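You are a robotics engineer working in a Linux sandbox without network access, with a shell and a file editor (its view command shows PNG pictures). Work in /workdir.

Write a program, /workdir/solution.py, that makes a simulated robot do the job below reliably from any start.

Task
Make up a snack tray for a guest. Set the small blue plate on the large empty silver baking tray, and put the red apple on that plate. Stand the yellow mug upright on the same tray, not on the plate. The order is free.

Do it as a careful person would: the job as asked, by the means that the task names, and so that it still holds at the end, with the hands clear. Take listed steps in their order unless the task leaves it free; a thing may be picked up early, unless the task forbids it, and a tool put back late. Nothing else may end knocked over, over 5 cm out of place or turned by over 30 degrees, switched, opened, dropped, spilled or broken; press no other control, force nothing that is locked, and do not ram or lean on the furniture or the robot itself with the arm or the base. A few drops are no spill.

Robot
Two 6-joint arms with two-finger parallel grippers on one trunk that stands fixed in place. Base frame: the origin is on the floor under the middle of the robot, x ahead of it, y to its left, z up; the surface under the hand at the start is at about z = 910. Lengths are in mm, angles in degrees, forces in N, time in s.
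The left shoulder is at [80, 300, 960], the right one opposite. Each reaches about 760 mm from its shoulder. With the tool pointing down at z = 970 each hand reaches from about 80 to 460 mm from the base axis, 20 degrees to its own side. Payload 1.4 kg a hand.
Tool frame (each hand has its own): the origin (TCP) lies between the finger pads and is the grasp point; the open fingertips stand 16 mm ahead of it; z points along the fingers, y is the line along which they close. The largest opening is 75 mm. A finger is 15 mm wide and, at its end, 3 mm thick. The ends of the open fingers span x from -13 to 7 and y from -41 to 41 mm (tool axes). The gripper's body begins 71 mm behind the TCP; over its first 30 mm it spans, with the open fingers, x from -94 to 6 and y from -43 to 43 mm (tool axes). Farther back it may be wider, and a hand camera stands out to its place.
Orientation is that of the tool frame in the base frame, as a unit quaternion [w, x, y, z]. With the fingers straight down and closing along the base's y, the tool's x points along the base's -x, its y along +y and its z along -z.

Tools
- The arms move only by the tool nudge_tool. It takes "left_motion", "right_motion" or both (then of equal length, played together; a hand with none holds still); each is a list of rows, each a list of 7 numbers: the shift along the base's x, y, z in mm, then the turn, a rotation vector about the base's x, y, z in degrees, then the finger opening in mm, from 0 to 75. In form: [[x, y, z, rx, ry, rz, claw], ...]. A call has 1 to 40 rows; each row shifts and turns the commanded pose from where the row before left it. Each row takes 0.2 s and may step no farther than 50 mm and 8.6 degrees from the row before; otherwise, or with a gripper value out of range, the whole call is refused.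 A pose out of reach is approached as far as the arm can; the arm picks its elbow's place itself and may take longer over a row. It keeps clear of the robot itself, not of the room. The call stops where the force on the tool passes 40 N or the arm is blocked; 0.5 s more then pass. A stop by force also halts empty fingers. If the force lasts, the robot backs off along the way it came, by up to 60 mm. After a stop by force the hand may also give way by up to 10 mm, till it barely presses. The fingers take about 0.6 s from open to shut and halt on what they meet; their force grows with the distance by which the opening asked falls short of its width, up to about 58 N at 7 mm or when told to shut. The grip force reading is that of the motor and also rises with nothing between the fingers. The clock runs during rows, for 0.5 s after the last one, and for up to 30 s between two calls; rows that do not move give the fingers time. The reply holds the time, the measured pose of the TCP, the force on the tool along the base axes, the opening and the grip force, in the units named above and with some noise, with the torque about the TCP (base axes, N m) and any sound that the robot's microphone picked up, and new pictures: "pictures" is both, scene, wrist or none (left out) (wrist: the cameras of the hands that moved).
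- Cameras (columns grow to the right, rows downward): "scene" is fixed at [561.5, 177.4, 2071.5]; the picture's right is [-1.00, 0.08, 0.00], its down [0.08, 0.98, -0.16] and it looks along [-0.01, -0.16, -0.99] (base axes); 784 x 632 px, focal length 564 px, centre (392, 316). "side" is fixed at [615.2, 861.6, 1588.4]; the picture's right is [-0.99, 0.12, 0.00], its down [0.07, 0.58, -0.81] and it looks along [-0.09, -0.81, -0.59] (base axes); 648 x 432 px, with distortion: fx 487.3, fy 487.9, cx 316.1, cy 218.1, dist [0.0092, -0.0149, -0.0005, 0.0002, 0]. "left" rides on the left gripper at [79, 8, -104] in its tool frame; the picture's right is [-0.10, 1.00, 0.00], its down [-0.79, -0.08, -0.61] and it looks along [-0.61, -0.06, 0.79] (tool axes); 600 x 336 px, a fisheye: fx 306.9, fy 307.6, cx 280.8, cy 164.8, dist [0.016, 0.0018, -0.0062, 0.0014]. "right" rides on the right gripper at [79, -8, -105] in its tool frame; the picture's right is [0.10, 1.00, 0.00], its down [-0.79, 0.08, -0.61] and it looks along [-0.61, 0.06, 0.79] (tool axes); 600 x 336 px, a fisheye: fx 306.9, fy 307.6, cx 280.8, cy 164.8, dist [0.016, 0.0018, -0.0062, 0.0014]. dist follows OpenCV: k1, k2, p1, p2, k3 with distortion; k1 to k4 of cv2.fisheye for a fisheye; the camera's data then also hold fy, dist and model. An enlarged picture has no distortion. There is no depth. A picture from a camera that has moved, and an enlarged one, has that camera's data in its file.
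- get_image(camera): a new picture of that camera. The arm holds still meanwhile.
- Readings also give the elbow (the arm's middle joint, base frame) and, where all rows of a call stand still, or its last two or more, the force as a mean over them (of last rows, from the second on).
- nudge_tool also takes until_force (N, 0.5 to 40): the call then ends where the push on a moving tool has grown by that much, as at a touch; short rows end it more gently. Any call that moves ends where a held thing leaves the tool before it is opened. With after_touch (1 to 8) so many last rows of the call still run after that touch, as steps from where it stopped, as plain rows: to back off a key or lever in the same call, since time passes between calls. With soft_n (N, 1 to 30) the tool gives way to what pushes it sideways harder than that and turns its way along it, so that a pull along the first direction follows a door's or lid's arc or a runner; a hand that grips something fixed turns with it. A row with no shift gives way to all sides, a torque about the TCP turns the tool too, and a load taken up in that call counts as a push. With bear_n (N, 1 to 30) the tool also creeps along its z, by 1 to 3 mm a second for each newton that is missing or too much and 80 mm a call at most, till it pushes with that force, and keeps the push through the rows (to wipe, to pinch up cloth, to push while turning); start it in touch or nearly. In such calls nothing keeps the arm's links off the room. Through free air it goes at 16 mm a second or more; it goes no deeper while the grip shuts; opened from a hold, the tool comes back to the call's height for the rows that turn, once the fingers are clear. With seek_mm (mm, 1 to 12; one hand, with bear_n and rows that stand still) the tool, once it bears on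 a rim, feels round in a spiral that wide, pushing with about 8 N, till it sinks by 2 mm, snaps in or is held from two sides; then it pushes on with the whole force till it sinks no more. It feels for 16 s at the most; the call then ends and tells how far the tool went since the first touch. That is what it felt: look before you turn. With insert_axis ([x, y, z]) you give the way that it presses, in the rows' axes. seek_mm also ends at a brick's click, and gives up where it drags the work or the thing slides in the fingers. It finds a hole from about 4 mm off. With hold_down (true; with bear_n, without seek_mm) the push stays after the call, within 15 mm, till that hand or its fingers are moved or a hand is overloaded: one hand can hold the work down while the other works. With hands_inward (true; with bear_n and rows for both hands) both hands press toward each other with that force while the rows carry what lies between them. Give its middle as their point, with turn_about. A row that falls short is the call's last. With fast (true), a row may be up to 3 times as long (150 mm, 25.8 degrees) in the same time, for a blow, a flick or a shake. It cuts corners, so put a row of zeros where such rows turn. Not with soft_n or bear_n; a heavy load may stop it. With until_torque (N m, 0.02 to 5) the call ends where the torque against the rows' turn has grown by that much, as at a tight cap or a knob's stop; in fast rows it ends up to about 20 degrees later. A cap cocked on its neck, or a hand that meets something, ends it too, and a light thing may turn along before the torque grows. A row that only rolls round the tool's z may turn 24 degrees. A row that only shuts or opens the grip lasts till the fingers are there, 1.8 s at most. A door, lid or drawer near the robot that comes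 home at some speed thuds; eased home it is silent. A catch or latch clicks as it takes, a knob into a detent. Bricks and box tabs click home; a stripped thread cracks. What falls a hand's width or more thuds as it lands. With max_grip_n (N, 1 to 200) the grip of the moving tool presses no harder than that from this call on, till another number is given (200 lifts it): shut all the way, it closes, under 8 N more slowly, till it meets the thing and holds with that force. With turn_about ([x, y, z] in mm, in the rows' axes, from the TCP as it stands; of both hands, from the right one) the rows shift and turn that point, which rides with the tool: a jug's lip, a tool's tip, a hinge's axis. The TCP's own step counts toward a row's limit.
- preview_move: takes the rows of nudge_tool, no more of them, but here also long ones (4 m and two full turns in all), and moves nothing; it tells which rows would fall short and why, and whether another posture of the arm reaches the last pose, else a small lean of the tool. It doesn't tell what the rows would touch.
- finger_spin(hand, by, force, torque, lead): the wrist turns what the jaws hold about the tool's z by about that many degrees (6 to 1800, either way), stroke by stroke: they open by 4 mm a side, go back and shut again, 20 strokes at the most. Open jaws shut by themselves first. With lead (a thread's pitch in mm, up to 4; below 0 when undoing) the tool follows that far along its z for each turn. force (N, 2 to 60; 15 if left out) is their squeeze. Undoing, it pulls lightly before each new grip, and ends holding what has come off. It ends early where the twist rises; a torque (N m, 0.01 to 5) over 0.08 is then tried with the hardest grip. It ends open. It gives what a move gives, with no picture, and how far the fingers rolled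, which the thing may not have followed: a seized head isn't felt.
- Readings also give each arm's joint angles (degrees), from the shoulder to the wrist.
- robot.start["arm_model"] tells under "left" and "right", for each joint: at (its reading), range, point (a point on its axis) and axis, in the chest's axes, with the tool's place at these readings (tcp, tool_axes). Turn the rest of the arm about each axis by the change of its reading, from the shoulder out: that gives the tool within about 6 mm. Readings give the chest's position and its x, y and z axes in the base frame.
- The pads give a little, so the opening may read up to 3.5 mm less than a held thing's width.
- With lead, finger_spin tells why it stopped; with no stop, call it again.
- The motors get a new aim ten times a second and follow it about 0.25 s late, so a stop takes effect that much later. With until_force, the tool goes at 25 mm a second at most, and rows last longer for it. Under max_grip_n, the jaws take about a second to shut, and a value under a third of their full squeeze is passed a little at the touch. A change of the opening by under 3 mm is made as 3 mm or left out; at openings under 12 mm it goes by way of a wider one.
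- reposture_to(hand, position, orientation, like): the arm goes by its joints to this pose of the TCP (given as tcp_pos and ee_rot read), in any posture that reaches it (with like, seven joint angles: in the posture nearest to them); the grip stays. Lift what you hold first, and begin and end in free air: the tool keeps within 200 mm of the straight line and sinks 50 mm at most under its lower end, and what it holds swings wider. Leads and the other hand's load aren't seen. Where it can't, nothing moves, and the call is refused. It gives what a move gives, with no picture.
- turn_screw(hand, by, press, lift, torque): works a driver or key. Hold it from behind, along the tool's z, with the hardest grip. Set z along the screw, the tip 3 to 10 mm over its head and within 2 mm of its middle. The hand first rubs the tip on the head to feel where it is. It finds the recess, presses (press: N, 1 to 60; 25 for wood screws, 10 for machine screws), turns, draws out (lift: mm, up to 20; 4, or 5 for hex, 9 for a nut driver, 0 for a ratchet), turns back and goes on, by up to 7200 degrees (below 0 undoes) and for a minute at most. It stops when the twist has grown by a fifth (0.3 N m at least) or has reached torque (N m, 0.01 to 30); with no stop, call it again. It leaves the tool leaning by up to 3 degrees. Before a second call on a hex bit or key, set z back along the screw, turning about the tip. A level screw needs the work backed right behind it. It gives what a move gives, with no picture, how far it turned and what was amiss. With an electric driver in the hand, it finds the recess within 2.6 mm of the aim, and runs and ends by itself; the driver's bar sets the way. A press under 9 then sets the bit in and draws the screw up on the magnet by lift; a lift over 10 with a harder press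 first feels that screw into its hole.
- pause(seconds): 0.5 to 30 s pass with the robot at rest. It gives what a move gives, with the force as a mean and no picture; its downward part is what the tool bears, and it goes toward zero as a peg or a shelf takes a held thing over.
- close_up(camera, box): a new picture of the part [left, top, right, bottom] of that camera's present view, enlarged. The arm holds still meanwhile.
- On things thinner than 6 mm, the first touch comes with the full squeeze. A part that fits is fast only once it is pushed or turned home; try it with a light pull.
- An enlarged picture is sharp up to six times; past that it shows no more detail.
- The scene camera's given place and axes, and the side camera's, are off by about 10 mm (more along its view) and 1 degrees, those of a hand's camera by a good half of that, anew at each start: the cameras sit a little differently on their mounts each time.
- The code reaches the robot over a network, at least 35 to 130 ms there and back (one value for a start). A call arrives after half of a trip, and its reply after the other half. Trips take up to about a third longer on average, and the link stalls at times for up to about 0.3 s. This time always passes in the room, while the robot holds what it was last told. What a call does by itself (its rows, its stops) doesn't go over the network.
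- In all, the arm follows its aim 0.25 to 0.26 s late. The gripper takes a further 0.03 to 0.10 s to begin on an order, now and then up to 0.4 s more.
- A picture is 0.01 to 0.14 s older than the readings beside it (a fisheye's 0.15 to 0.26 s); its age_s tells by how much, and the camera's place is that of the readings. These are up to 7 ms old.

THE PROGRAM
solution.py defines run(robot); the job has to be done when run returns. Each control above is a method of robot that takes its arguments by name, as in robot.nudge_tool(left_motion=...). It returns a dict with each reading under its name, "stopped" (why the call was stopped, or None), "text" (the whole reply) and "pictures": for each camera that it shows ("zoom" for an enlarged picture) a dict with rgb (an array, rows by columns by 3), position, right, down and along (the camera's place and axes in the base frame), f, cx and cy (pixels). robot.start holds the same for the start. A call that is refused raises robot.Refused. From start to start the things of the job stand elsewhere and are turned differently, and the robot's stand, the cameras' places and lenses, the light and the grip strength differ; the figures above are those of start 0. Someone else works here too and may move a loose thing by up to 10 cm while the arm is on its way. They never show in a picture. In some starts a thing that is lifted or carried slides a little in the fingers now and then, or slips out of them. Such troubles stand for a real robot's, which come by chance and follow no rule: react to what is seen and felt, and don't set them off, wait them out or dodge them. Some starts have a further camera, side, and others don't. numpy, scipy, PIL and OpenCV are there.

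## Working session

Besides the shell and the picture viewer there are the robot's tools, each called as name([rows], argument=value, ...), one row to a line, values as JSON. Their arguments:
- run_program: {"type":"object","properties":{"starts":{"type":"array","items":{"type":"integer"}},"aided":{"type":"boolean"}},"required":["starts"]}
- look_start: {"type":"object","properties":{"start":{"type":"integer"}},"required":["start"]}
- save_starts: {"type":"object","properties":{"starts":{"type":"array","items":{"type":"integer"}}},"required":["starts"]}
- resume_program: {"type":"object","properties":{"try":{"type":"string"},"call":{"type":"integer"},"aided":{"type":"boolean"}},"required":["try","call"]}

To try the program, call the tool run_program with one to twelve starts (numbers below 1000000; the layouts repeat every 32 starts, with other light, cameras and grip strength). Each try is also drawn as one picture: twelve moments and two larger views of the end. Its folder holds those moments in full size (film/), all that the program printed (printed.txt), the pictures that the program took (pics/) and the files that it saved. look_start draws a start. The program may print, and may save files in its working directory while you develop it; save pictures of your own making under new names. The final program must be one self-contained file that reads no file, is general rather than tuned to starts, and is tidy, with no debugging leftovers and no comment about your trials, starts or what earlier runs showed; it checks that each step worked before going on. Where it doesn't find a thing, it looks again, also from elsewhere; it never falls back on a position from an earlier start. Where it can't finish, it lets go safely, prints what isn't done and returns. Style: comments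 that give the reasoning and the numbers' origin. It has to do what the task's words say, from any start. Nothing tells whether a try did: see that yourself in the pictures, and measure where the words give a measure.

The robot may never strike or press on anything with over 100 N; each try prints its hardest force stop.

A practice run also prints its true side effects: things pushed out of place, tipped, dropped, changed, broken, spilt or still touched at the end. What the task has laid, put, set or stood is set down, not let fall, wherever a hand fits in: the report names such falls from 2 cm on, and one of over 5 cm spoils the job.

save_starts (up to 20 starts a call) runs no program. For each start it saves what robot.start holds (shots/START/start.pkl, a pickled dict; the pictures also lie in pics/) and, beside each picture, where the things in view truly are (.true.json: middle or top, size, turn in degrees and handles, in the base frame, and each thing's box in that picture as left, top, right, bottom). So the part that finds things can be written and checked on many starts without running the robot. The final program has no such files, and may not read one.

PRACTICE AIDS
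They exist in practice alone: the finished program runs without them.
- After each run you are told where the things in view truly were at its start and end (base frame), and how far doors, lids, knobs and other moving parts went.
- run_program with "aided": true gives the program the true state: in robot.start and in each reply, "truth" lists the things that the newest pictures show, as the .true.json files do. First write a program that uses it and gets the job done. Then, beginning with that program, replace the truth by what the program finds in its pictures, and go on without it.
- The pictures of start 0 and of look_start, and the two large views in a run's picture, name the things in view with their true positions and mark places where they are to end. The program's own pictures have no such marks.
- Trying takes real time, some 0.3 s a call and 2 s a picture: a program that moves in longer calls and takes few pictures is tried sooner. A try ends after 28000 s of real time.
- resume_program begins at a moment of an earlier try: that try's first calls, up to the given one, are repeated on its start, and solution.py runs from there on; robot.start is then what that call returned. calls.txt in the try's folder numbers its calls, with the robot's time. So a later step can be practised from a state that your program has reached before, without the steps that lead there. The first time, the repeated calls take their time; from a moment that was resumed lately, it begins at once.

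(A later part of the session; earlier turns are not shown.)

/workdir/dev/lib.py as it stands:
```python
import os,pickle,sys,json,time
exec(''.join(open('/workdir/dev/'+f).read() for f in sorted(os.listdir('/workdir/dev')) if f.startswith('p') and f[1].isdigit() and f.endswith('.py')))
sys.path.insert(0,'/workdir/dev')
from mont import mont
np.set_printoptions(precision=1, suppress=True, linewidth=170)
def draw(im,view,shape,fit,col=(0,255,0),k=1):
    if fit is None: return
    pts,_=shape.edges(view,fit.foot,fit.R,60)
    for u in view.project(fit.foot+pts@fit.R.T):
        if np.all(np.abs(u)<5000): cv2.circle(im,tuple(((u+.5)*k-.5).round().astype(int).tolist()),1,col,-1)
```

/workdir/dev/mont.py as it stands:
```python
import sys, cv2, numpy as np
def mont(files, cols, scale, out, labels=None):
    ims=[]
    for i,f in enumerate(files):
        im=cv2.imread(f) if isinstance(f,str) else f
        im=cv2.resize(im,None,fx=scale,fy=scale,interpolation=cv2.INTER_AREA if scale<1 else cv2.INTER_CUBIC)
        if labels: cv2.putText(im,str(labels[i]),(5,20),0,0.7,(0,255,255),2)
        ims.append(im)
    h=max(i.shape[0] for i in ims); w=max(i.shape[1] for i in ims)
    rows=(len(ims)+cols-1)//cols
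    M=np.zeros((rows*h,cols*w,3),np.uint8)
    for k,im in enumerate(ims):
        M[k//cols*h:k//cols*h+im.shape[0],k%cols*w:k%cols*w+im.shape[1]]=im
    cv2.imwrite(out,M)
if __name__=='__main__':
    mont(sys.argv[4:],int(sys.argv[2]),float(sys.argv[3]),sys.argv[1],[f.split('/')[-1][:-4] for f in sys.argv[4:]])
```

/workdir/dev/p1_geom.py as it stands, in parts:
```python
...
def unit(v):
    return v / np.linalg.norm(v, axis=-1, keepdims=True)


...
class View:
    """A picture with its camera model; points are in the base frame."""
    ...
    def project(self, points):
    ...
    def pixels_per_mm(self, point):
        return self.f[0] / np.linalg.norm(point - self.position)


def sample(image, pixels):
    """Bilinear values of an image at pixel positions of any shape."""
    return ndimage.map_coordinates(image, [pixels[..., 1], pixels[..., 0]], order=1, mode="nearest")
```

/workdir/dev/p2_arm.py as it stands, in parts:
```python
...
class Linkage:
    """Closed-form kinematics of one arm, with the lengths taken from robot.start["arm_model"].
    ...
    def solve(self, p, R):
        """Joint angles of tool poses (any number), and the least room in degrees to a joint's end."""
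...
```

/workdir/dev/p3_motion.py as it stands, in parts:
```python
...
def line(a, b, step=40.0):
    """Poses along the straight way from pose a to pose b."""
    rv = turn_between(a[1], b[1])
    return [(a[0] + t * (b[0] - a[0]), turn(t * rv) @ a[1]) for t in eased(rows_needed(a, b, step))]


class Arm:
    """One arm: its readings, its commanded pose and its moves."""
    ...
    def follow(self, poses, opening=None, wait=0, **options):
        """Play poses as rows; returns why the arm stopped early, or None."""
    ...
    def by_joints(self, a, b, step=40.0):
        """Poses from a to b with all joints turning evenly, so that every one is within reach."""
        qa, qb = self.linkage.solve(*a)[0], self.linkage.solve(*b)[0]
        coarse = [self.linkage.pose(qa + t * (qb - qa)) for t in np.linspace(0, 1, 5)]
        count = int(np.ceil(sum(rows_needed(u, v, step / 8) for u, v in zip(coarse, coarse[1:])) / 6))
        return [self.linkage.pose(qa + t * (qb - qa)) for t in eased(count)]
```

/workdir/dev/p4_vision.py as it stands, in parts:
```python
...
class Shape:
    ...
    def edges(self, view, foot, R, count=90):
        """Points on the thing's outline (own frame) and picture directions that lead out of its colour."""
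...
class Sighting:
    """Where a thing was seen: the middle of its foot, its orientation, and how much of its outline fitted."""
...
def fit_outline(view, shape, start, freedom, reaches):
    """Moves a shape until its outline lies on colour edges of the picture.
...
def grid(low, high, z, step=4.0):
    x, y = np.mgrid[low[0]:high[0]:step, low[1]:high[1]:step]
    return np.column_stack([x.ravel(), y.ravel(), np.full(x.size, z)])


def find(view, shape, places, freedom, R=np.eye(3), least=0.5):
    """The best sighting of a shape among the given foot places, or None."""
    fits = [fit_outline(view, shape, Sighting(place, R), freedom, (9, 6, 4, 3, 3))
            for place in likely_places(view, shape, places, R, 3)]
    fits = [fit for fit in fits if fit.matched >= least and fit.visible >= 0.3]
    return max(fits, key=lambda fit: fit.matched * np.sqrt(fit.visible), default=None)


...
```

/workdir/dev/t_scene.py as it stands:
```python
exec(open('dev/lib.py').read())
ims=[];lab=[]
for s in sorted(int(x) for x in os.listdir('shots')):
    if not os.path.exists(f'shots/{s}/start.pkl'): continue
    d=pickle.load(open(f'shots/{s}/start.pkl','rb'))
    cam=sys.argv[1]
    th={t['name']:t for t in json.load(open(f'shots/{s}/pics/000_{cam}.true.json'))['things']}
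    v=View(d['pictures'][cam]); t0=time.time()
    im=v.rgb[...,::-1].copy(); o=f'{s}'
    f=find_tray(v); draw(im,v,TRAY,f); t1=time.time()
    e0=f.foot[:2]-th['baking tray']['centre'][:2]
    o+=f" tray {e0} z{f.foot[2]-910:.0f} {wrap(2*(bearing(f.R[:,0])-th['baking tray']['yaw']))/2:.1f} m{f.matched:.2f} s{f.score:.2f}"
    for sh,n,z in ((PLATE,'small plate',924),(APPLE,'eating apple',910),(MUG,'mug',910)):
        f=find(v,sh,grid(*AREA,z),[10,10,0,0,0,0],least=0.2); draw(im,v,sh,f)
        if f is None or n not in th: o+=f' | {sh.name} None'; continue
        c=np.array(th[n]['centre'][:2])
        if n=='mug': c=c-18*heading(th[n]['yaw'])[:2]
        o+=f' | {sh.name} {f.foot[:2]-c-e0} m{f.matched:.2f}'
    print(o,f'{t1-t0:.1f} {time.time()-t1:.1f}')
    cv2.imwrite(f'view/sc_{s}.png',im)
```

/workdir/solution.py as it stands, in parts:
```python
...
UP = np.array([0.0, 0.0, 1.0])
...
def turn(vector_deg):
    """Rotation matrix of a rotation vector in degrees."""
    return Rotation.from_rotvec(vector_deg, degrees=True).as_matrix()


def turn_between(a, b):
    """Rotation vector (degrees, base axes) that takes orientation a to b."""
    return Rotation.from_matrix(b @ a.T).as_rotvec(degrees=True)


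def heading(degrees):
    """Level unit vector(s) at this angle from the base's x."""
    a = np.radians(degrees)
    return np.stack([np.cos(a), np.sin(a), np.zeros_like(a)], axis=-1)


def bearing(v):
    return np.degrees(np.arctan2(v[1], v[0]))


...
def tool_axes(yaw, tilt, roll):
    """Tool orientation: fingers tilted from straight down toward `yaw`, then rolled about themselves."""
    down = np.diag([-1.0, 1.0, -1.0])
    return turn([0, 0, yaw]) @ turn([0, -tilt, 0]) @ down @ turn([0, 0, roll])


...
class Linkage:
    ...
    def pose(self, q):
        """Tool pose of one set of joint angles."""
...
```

```bash
cd /workdir
cat > dev/p5_hand.py <<'E'


# A finger's outline as its hand's camera sees it, from the pad's back edge round the tip to the outer face:
# tool x, distance from the pad's face, tool z. Traced in pictures of the open hand.
FINGER_OUTLINE = np.array([(-22, 0, -4), (-8, 0, 11.2), (-4, 0, 14.7), (5, 0, 15), (6, 2, 16), (6, 3.5, 14),
                           (6, 7.7, -10), (6, 15.6, -30)])
# The finger as solid slices: tool z, back edge (tool x), thickness. The front edge stays at x = 6.
FINGER_SLICES = np.array([(15, -6, 3.5), (2, -16, 5.5), (-10, -28, 8), (-34, -48, 17.5), (-50, -62, 25),
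                          (-54, -94, 26), (-71, -94, 26)])


def finger_slices(width, side, heights):
    """Corners of one finger's cross-sections at these tool z."""
    z, back, thick = FINGER_SLICES[::-1].T
    return np.array([[(x, side * (width / 2 + y), h) for x in (6, np.interp(h, z, back))
                      for y in (0, np.interp(h, z, thick))] for h in heights])


def hide_hand(view, p, R, width):
    """Marks the hand's own fingers and rail in the picture of its camera."""
    rail = np.array([(x, y, z) for x in (-94, 8) for y in np.linspace(-60, 60, 7) for z in (-62, -95)])
    parts = [rail]
    for side in (-1, 1):
        slices = finger_slices(width, side, np.arange(16.0, -72, -8))
        parts += [np.concatenate(pair) for pair in zip(slices, slices[1:])]
    for part in parts:
        cv2.fillConvexPoly(view.hidden, cv2.convexHull(view.project(p + part @ R.T).round().astype(np.int32)), 1)
    view.hidden = cv2.dilate(view.hidden, np.ones((7, 7), np.uint8))


def mount_error(view, light, p, R, width):
    """How far (tool axes) a hand's camera sits from its stated place, judged by its dark fingertips.

    light: mean brightness of pictures taken at this opening, in which only the fingers stay put.
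    Returns the shift and the mean contrast along the worse of the two fingers.
    """
    run = np.append(0, np.cumsum(np.linalg.norm(np.diff(FINGER_OUTLINE, axis=0), axis=1)))
    at = np.sort(np.append(np.linspace(0, run[-1], 26), np.linspace(run[3], run[5], 6)))
    outline = np.column_stack([np.interp(at, run, FINGER_OUTLINE[:, k]) for k in range(3)]) + [0, width / 2, 0]
    points = p + np.array([outline * [1, -1, 1], outline]) @ R.T
    pixels = view.project(points)
    normals = unit(np.gradient(pixels, axis=1)[..., ::-1] * [1, -1])
    normals *= np.sign((normals * (pixels - pixels.mean(1, keepdims=True))).sum((1, 2)))[:, None, None]

    def contrast(shifts, gap):
        pixels = view.project(points - (shifts @ view.axes.T)[:, None, None])
        step = sample(light, pixels + gap * normals) - sample(light, pixels - gap * normals)
        return np.tanh(step / 0.8).mean(2)

    best = np.zeros(3)
    for reach, count, gap in ((18.0, 10, 3.5), (3.0, 5, 1.5), (0.8, 4, 1.0)):
        k = np.linspace(-reach, reach, 2 * count + 1)
        shifts = best + np.stack(np.meshgrid(k, k, 1.8 * k), -1).reshape(-1, 3)
        best = shifts[contrast(shifts, gap).sum(1).argmax()]
    return R.T @ view.axes @ best, contrast(best[None], 2.0).min()
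E
cat > dev/t_cal.py <<'E'
exec(open('dev/lib.py').read())
ims=[]
for s in (2,4,8):
    L=pickle.load(open(f'runs/004_start{s}/log.pkl','rb'))
    for side in ('left','right'):
        V=[(View(l['pictures'][side]),l) for l in L if l['tag']=='v' and l['side']==side]
        print('mount',np.mean([l['R'].T@(v.position-l['p']) for v,l in V],0),np.std([l['R'].T@(v.position-l['p']) for v,l in V],0))
        for i in range(0,12,3):
            v,l=V[i]; t0=time.time()
            sh,c=mount_error(v,(v.light+V[i+1][0].light)/2,l['p'],l['R'],l['width'])
            print(s,side,sh,round(c,2),round(time.time()-t0,2))
        v.position=v.position+l['R']@sh
        hide_hand(v,l['p'],l['R'],l['width'])
        im=v.rgb[...,::-1].copy(); cv2.drawContours(im,cv2.findContours(v.hidden,cv2.RETR_LIST,cv2.CHAIN_APPROX_NONE)[0],-1,(0,255,0)); ims.append(im)
mont(ims,3,1,'view/a.png')
E
python3 dev/t_cal.py
```

```text
mount [  79.4    6.6 -103.7] [1.  0.4 0.3]
2 left [-0.6  0.7 -7.2] 0.83 0.14
2 left [-3.   1.5 -6.8] 0.87 0.09
2 left [-3.2  1.3 -6.5] 0.59 0.09
2 left [-0.7  1.5 -6.8] 0.88 0.09
mount [  78.8   -7.9 -105.4] [0.5 0.8 0.2]
2 right [ 1.7 -3.   2. ] 0.63 0.09
2 right [ 2.3 -2.2 -1.3] 0.44 0.08
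2 right [ 2.5 -2.9  0.7] 0.82 0.08
2 right [ 1.5 -3.6  0.5] 0.8 0.08
mount [  79.9    7.  -104.8] [0.6 0.8 0.3]
4 left [-1.5  6.3  2.1] 0.77 0.08
4 left [-3.5  4.9  2.2] 0.87 0.08
4 left [-3.1  4.5  2.1] 0.55 0.09
4 left [-2.2  6.4  2. ] 0.81 0.09
mount [  79.    -8.  -105.5] [0.5 0.5 0.2]
4 right [-5.1 -0.3  1.6] 0.85 0.09
4 right [-5.7  0.6  1.5] 0.57 0.09
4 right [-4.5 -0.6  1.1] 0.78 0.08
4 right [-5.1 -0.7  1.6] 0.88 0.09
mount [  80.4    7.7 -104.9] [0.5 1.1 0.3]
8 left [-3.6  2.7  3.3] 0.75 0.11
8 left [-4.9  0.1  3. ] 0.81 0.09
8 left [-4.4 -0.2  2.1] 0.59 0.09
8 left [-5.   1.9  2.6] 0.77 0.09
mount [  79.    -8.  -105.9] [0.4 0.4 0.2]
8 right [3.1 3.5 8.9] 0.86 0.09
8 right [1.9 4.6 8.9] 0.5 0.08
8 right [3.8 3.8 8.1] 0.64 0.09
8 right [3.1 3.3 8.5] 0.81 0.09
```

View /workdir/view/a.png

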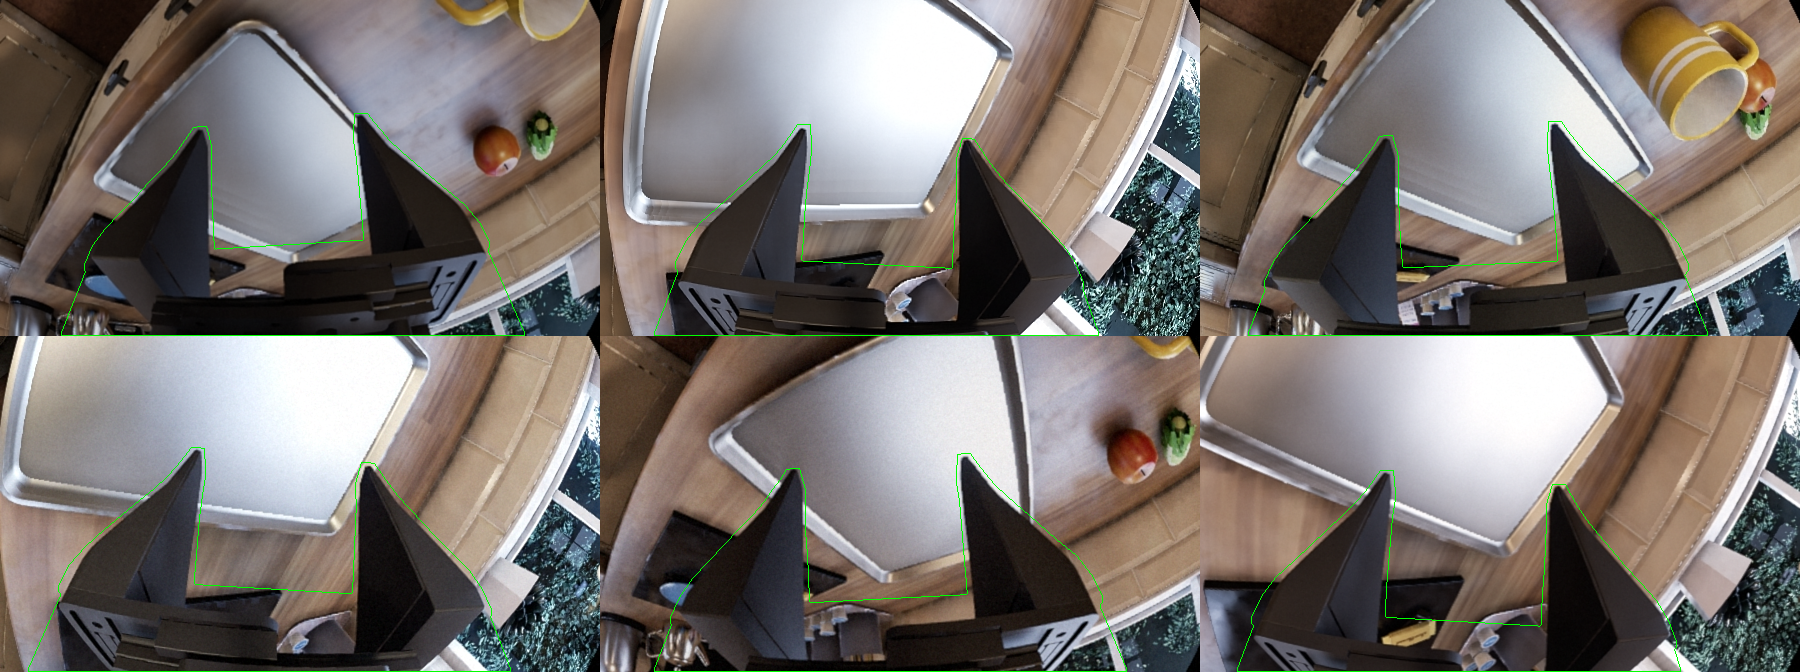

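```bash
cd /workdir; cat > dev/t_lag.py <<'E'
exec(open('dev/lib.py').read())
np.set_printoptions(precision=2)
for s in (2,4,8):
    L=pickle.load(open(f'runs/004_start{s}/log.pkl','rb')); d=pickle.load(open(f'shots/{s}/start.pkl','rb'))
    for side in ('left','right'):
        k=Linkage(d['arm_model'][side],np.array(d['chest position']))
        V=[l for l in L if l['tag']=='v' and l['side']==side]
        qa=np.array([k.solve(*l['aim'])[0] for l in V]); qr=np.array([k.solve(l['p'],l['R'])[0] for l in V])
        dq=np.diff(qa,axis=0); e=(qr-qa)[1:]
        pos=[e[dq[:,j]>2,j] for j in range(6)]; neg=[e[dq[:,j]<-2,j] for j in range(6)]
        print(s,side,'+',np.array([x.mean() for x in pos]),np.array([x.std() for x in pos]),'-',np.array([x.mean() for x in neg]),np.array([x.std() for x in neg]))
E
python3 dev/t_lag.py
```

```text
2 left + [-0.24 -0.57 -0.01 -0.36 -0.31 -0.34] [0.14 0.28 0.22 0.28 0.17 0.11] - [0.12 0.49 0.64 0.12 0.32 0.28] [0.06 0.24 0.39 0.19 0.13 0.19]
2 right + [-0.21 -0.74  0.03 -0.43 -0.27 -0.48] [0.09 0.22 0.24 0.31 0.15 0.14] - [0.15 0.58 0.6  0.19 0.42 0.1 ] [0.09 0.15 0.46 0.23 0.27 0.15]
4 left + [-0.28 -0.78 -0.25 -0.5  -0.32 -0.32] [0.22 0.71 0.38 0.54 0.16 0.08] - [0.15 0.65 0.87 0.39 0.35 0.19] [0.03 0.27 1.19 0.23 0.23 0.13]
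4 right + [-0.25 -0.14 -0.36  0.21 -0.34 -0.43] [0.1  0.47 0.18 0.53 0.2  0.18] - [ 0.14  0.78 -0.48  0.31  0.4   0.19] [0.14 0.13 0.78 0.21 0.17 0.13]
8 left + [-0.31 -0.63 -0.01 -0.4  -0.24 -0.44] [0.11 0.27 0.17 0.33 0.1  0.05] - [0.13 0.56 0.77 0.15 0.47 0.24] [0.05 0.15 0.51 0.19 0.06 0.1 ]
8 right + [-0.21 -0.33 -0.22 -0.23 -0.32 -0.29] [0.07 0.86 0.34 0.72 0.18 0.15] - [0.2  0.73 0.14 0.13 0.2  0.22] [0.06 0.15 1.09 0.25 0.22 0.06]
```

```bash
cd /workdir; cat >> dev/p3_motion.py <<'E'

    def go(self, p, R, step=40.0, **options):
        """Straight to a pose, allowing for how far the joints' friction and sag now keep the tool off its aim."""
        offset = self.aim[0] - self.p
        offset *= min(1.0, 16.0 / max(np.linalg.norm(offset), 1e-6))
        twist = np.clip(turn_between(self.R, self.aim[1]), -3, 3)
        return self.follow(line(self.aim, (p + offset, turn(twist) @ R), step), **options)

    def settle(self, p, R, within=1.5, step=20.0, tries=4):
        """Goes to a pose and repeats until the readings agree with it."""
        for _ in range(tries):
            why = self.go(p, R, step)
            if why or np.linalg.norm(self.p - p) < within:
                return why
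        return None

    def picture(self):
        self.follow([], wait=1, pictures="wrist")
        return View(self.reply["pictures"][self.side])

    def calibrate(self, views):
        """Finds where the hand's camera sits; views: pictures of the open hand, the last one from here."""
        view = views[-1]
        shift, contrast = mount_error(view, np.mean([v.light for v in views], axis=0), self.p, self.R, self.width)
        self.mount = (self.R.T @ (view.position - self.p) + shift, self.R.T @ view.axes)
        return contrast

    def look(self):
        """A picture of the hand's camera, placed by the calibrated mount, with the hand masked out."""
        view = self.picture()
        view.position, view.axes = self.p + self.R @ self.mount[0], self.R @ self.mount[1]
        hide_hand(view, self.p, self.R, self.width)
        return view
E
cat > dev/x_log.py <<'E'


import pickle
np.set_printoptions(precision=1, suppress=True, linewidth=170)
LOG=[]
LF=open('log.txt','w')
def log(*a): print(*a,file=LF,flush=True)
def truth(d,name):
    for x in d.get('truth',[]):
        if x['name']==name: return x
def tr(a,name):
    t=truth(a.reply,name)
    return t and (t['centre'],t['tilt'],t['yaw'],t['foot_top_z'])
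def show(arm,tag=''):
    log(tag,arm.side[0],'t',arm.reply['time_s'],'p',arm.p,'lag',arm.p-arm.aim[0],turn_between(arm.aim[1],arm.R),'F',arm.force,'w',arm.width,arm.reply[arm.side+'_finger_force'],arm.reply['stopped'])
NV=[0]
def snap(view,tag,*pairs):
    im=view.rgb[...,::-1].copy()
    for shape,fit in pairs:
        if fit is None: continue
        pts,_=shape.edges(view,fit.foot,fit.R,50)
        for u in view.project(fit.foot+pts@fit.R.T):
            if np.all(np.abs(u)<5000): cv2.circle(im,tuple(u.round().astype(int).tolist()),1,(0,255,0),-1)
    cv2.imwrite(f'v{NV[0]:02d}_{tag}.png',im); NV[0]+=1
def zoom(robot,cam,point,r,tag):
    v=View(robot.start['pictures'][cam]); u=v.project(point); k=r*v.pixels_per_mm(point)
    b=[max(0,int(u[0]-k*1.3)),max(0,int(u[1]-k)),min(v.width,int(u[0]+k*1.3)),min(v.height,int(u[1]+k))]
    z=robot.close_up(camera=cam,box=b); snap(View(z['pictures']['zoom']),tag); return z
def park(a):
    sg=1 if a.side=='left' else -1
    if a.p[2]<1000: a.follow(line(a.aim,(np.array([*a.p[:2],1010]),a.R)))
    a.follow(a.by_joints(a.aim,a.linkage.pose([sg*30,-35,112,70,0,0])))
E
cat dev/p[0-9]_*.py dev/x_log.py - > solution.py <<'E'
def run(robot):
    a=Arm(robot,'right'); park(a)
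    log(a.calibrate([View(robot.start['pictures']['right']),a.picture()]),a.mount[0])
    c=np.array(truth(robot.start,'small plate')['centre'])-[0,0,10]
    fit=Sighting(c,np.eye(3)); yaw=bearing(c-a.linkage.foot); W=20
    def grasp(fit,back):
        R=fit.R@tool_axes(yaw,60,90); z=R[:,2]; u=R[:,1]*np.sign(R[2,1])
        E=fit.foot+fit.R@(-75*heading(yaw)+17*UP)
        return E+(3-back)*z+(W/2-5)*u,R
    p,R=grasp(fit,60); p=p+25*UP
    a.follow(a.by_joints(a.aim,(p+30*UP,R)),opening=W); a.settle(p,R); show(a,'pre')
    for back,up in ((60,5),(35,0),(15,0),(0,0),(None,0)):
        v=a.look(); f=find(v,PLATE,grid(fit.foot-30,fit.foot+30,fit.foot[2]),[10,10,10,3,3,0],fit.R)
        snap(v,'plate',(PLATE,f)); log('fit',f.foot,f.foot-c,f.R[:,2]*57.3,round(f.matched,2),round(f.visible,2),tr(a,'small plate')); fit=f
        if back is None: break
        p,R=grasp(fit,back); p=p+up*UP
        for k in range(4):
            a.go(p,R,15); show(a,f'  {a.p-p}')
            if np.linalg.norm(a.p-p)<1.5: break
    zoom(robot,'side',a.p,90,'side')
    a.follow([],opening=0,wait=1); show(a,'shut')
    def chk(tag):
        v=a.look(); f=fit_outline(v,PLATE,Sighting(a.p+a.R@rel[0],a.R@rel[1]),[10,10,10,8,8,0],(15,9,6,4,3,3)); snap(v,tag,(PLATE,f))
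        log(tag,a.R.T@(f.foot-a.p),f.R[:,2]*57.3,round(f.matched,2),round(f.visible,2),tr(a,'small plate')); show(a)
    rel=(a.R.T@(fit.foot-a.p),a.R.T@fit.R); log('rel',rel[0])
    chk('shut')
    zoom(robot,'side',a.p,90,'side')
    a.go(a.p+30*UP,a.R,10); chk('lift')
    zoom(robot,'side',a.p,90,'side')
    a.go(a.p+[0,50,100],a.R,25); chk('lift2')
    a.go(a.p,turn(-35*np.cross(UP,heading(yaw)))@turn(30*heading(yaw))@a.R,15); chk('turn')
    zoom(robot,'side',a.p+[60,0,0],110,'side')
E
```

```text
(no output)
```

run_program(starts=[0], aided=true)

```text
start 0: the program ran to its end; ended at 36 s after 35 calls; force stops 0; side effects: ring plate tipped; ring plate is still touched; picture: runs/005_start0/film.png
truly, at the start (base frame, mm): small plate middle [557.0, -352.0, 934.0], turned -14.0 degrees; baking tray middle [639.0, 119.0, 919.0], turned -179.0 degrees; eating apple middle [569.0, 369.0, 940.0], turned -100.0 degrees; mug middle [449.0, 415.0, 956.0], turned 161.0 degrees; granite worktop saver middle [530.0, -350.0, 917.0], turned -178.0 degrees; teapot lid middle [578.0, -745.0, 1037.0], turned -180.0 degrees; lettuce heart middle [728.0, 420.0, 933.0], turned -180.0 degrees; teapot middle [572.0, -748.0, 969.0], turned -152.0 degrees
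truly, at the end (base frame, mm): small plate middle [539.0, -297.0, 1070.0], turned -13.0 degrees; baking tray middle [639.0, 119.0, 919.0], turned -179.0 degrees; eating apple middle [569.0, 369.0, 940.0], turned -100.0 degrees; mug middle [449.0, 415.0, 956.0], turned 161.0 degrees; granite worktop saver middle [530.0, -350.0, 917.0], turned -178.0 degrees; wrapped biscuit middle [613.0, -218.0, 937.0], turned -160.0 degrees; wrapped biscuit middle [615.0, -215.0, 928.0], turned -120.0 degrees; milk portion pot middle [790.0, -322.0, 949.0], turned -124.0 degrees; milk portion pot middle [790.0, -320.0, 926.0], turned -131.0 degrees; milk portion pot middle [790.0, -280.0, 926.0], turned -159.0 degrees; milk portion pot middle [790.0, -360.0, 926.0], turned -147.0 degrees; milk portion pot middle [792.0, -398.0, 949.0], turned -174.0 degrees; milk portion pot middle [792.0, -400.0, 926.0], turned -126.0 degrees; welcome card middle [790.0, -475.0, 950.0], turned -100.0 degrees; tea canister lid middle [872.0, -297.0, 1025.0], turned -180.0 degrees; tea canister middle [872.0, -297.0, 973.0], turned -180.0 degrees
```

```bash
cd /workdir; R=runs/005_start0; cat $R/log.txt; python3 dev/mont.py view/a.png 4 0.75 $R/v*.png
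```

```text
0.6952297 [  85.3   -4.4 -107.1]
pre r t 7.7 p [ 435.6 -339.6  999.3] lag [-0.5 -2.5  3.2] [-0.4 -0.1 -0.4] F [-0.5 -0.4  3.1] w 19.5 0.0 None
fit [ 552.9 -345.1  911.4] [ -4.1   6.9 -12.6] [ 2.6 -0.2 57.2] 1.0 0.7 ([557.0, -352.0, 934.0], 0, -14.0, [924.0, 943.0])
  [0.6 1.3 0.6] r t 9.8 p [ 434.7 -331.3  972.3] lag [ 0.1 -1.2  3.8] [-0.  -0.2  0.2] F [-0.3 -1.   3. ] w 19.5 0.1 None
  [ 0.   0.6 -2. ] r t 10.6 p [ 434.1 -332.   969.7] lag [ 0.2 -0.5  1.8] [-0.1 -0.1  0.2] F [ 0.2 -1.6  1.6] w 19.5 0.0 None
  [-0.3 -0.4 -2.1] r t 11.4 p [ 433.8 -333.   969.6] lag [-0.1 -0.9 -0.2] [-0.2  0.1  0.2] F [-1.   0.3  0. ] w 19.5 0.2 None
  [-0.2  0.8 -2.1] r t 12.2 p [ 433.9 -331.8  969.6] lag [-0.2 -0.1 -2.3] [-0.3  0.2  0.2] F [-0.5 -0.6 -1.9] w 19.5 0.1 None
fit [ 555.5 -347.4  909.1] [ -1.5   4.6 -14.9] [ 2.6  0.4 57.2] 0.99 0.79 ([557.0, -352.0, 934.0], 0, -14.0, [924.0, 943.0])
  [-3.6  0.5 -1.3] r t 14.3 p [ 454.  -336.2  949.5] lag [-3.9  0.3 -3.5] [0.3 0.9 0.5] F [-3.3  0.6 -0.5] w 19.5 0.0 None
  [ 0.7 -0.   1.8] r t 15.1 p [ 458.3 -336.7  952.6] lag [-3.2  0.3 -1.7] [0.2 0.6 0.3] F [-2.8  0.1 -0.6] w 19.5 0.1 None
  [ 1.4 -0.4  0.6] r t 15.9 p [ 459.  -337.1  951.4] lag [-1.9 -0.1 -1.1] [0.2 0.4 0. ] F [-2.1 -0.5  0.2] w 19.5 0.1 None
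  [ 1.1 -0.2  0.3] r t 16.7 p [ 458.7 -336.9  951.1] lag [-0.8 -0.4 -0.7] [ 0.2  0.1 -0.1] F [-1.3 -0.6 -0.1] w 19.5 0.1 None
fit [ 561.8 -352.6  907.1] [  4.8  -0.6 -16.9] [ 2.   0.  57.3] 0.92 0.81 ([557.0, -352.0, 934.0], 0, -14.0, [924.0, 943.0])
  [-2.7  1.2 -1.5] r t 18.8 p [ 477.7 -342.7  935.7] lag [-3.5  0.9 -2.2] [ 0.1  0.8 -0.2] F [-3.9  1.6  0.5] w 19.5 0.2 None
  [0.1 1.1 0.2] r t 19.6 p [ 480.5 -342.8  937.4] lag [-3.4  2.  -2. ] [-0.2  0.6 -0.3] F [-4.2  0.9 -0.3] w 19.5 0.0 None
fit [ 564.6 -357.   907.6] [  7.6  -5.  -16.4] [ 1.6 -1.  57.3] 0.92 0.83 ([557.0, -352.0, 934.0], 0, -14.0, [924.0, 943.0])
  [0.4 0.8 3.7] r t 21.6 p [ 496.1 -349.3  933.2] lag [-2.9  2.5  1.7] [-0.2  0.1  0.3] F [-4.6  2.2  1.9] w 19.5 0.0 None
  [2.3 0.3 3.3] r t 22.3 p [ 498.  -349.8  932.8] lag [-0.6  2.8  5. ] [-0.1 -0.7  0.6] F [-4.5  2.   1.7] w 19.5 0.1 None
  [ 2.6 -1.1  3.3] r t 23.1 p [ 498.3 -351.2  932.8] lag [2.1 1.8 8.3] [ 0.1 -1.5  0.7] F [-3.   0.5  1.5] w 19.5 0.1 None
  [ 2.5 -0.3  3.2] r t 23.9 p [ 498.2 -350.4  932.7] lag [ 4.6  1.5 11.5] [ 0.  -2.3  0.7] F [ 0.8 -1.   1.8] w 19.5 0.0 None
fit [ 563.4 -355.8  908.1] [  6.4  -3.8 -15.9] [ 1.9 -0.8 57.3] 0.93 0.66 ([557.0, -352.0, 934.0], 0, -14.0, [924.0, 943.0])
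shut r t 26.0 p [ 498.8 -351.4  933.1] lag [ 5.2  0.5 11.9] [-0.3 -2.2  0.7] F [ 0.6 -0.6  2.9] w 3.6 57.5 None
rel [ 2.1 12.  68.3]
shut [ 1.7 20.3 69.4] [ 1.2 -6.7 56.9] 0.97 0.67 ([559.0, -356.0, 939.0], 7, -18.0, [920.0, 959.0])
 r t 26.8 p [ 498.7 -351.6  933.2] lag [ 5.1  0.3 12. ] [-0.3 -2.2  0.7] F [0.1 0.6 1.4] w 3.6 58.5 None
lift [ 2.7 20.5 69.2] [ 4.6 -7.4 56.6] 0.93 0.66 ([549.0, -355.0, 940.0], 7, -18.0, [917.0, 963.0])
 r t 29.4 p [ 489.  -350.   939.1] lag [ -4.6   1.9 -12.1] [0.5 1.7 0.2] F [ 0.4  0.2 -3.5] w 3.6 57.8 None
lift2 [ 2.3 19.5 68.7] [ 6.2 -7.9 56.4] 0.9 0.67 ([546.0, -310.0, 1024.0], 8, -18.0, [1000.0, 1049.0])
 r t 32.3 p [ 485.9 -303.2 1027.2] lag [ -7.7  -1.3 -24. ] [-0.1  4.2  0.2] F [-0.2 -1.  -4.3] w 3.6 58.1 None
turn [ 5.4 23.6 80.3] [-23.5 -30.8  42.2] 0.92 0.69 ([539.0, -297.0, 1070.0], 45, -13.0, [989.0, 1150.0])
 r t 36.0 p [ 491.8 -301.5 1029.6] lag [  1.    0.9 -12.8] [0.3 3.  0.2] F [0.1 0.8 1.7] w 3.6 57.7 None
```

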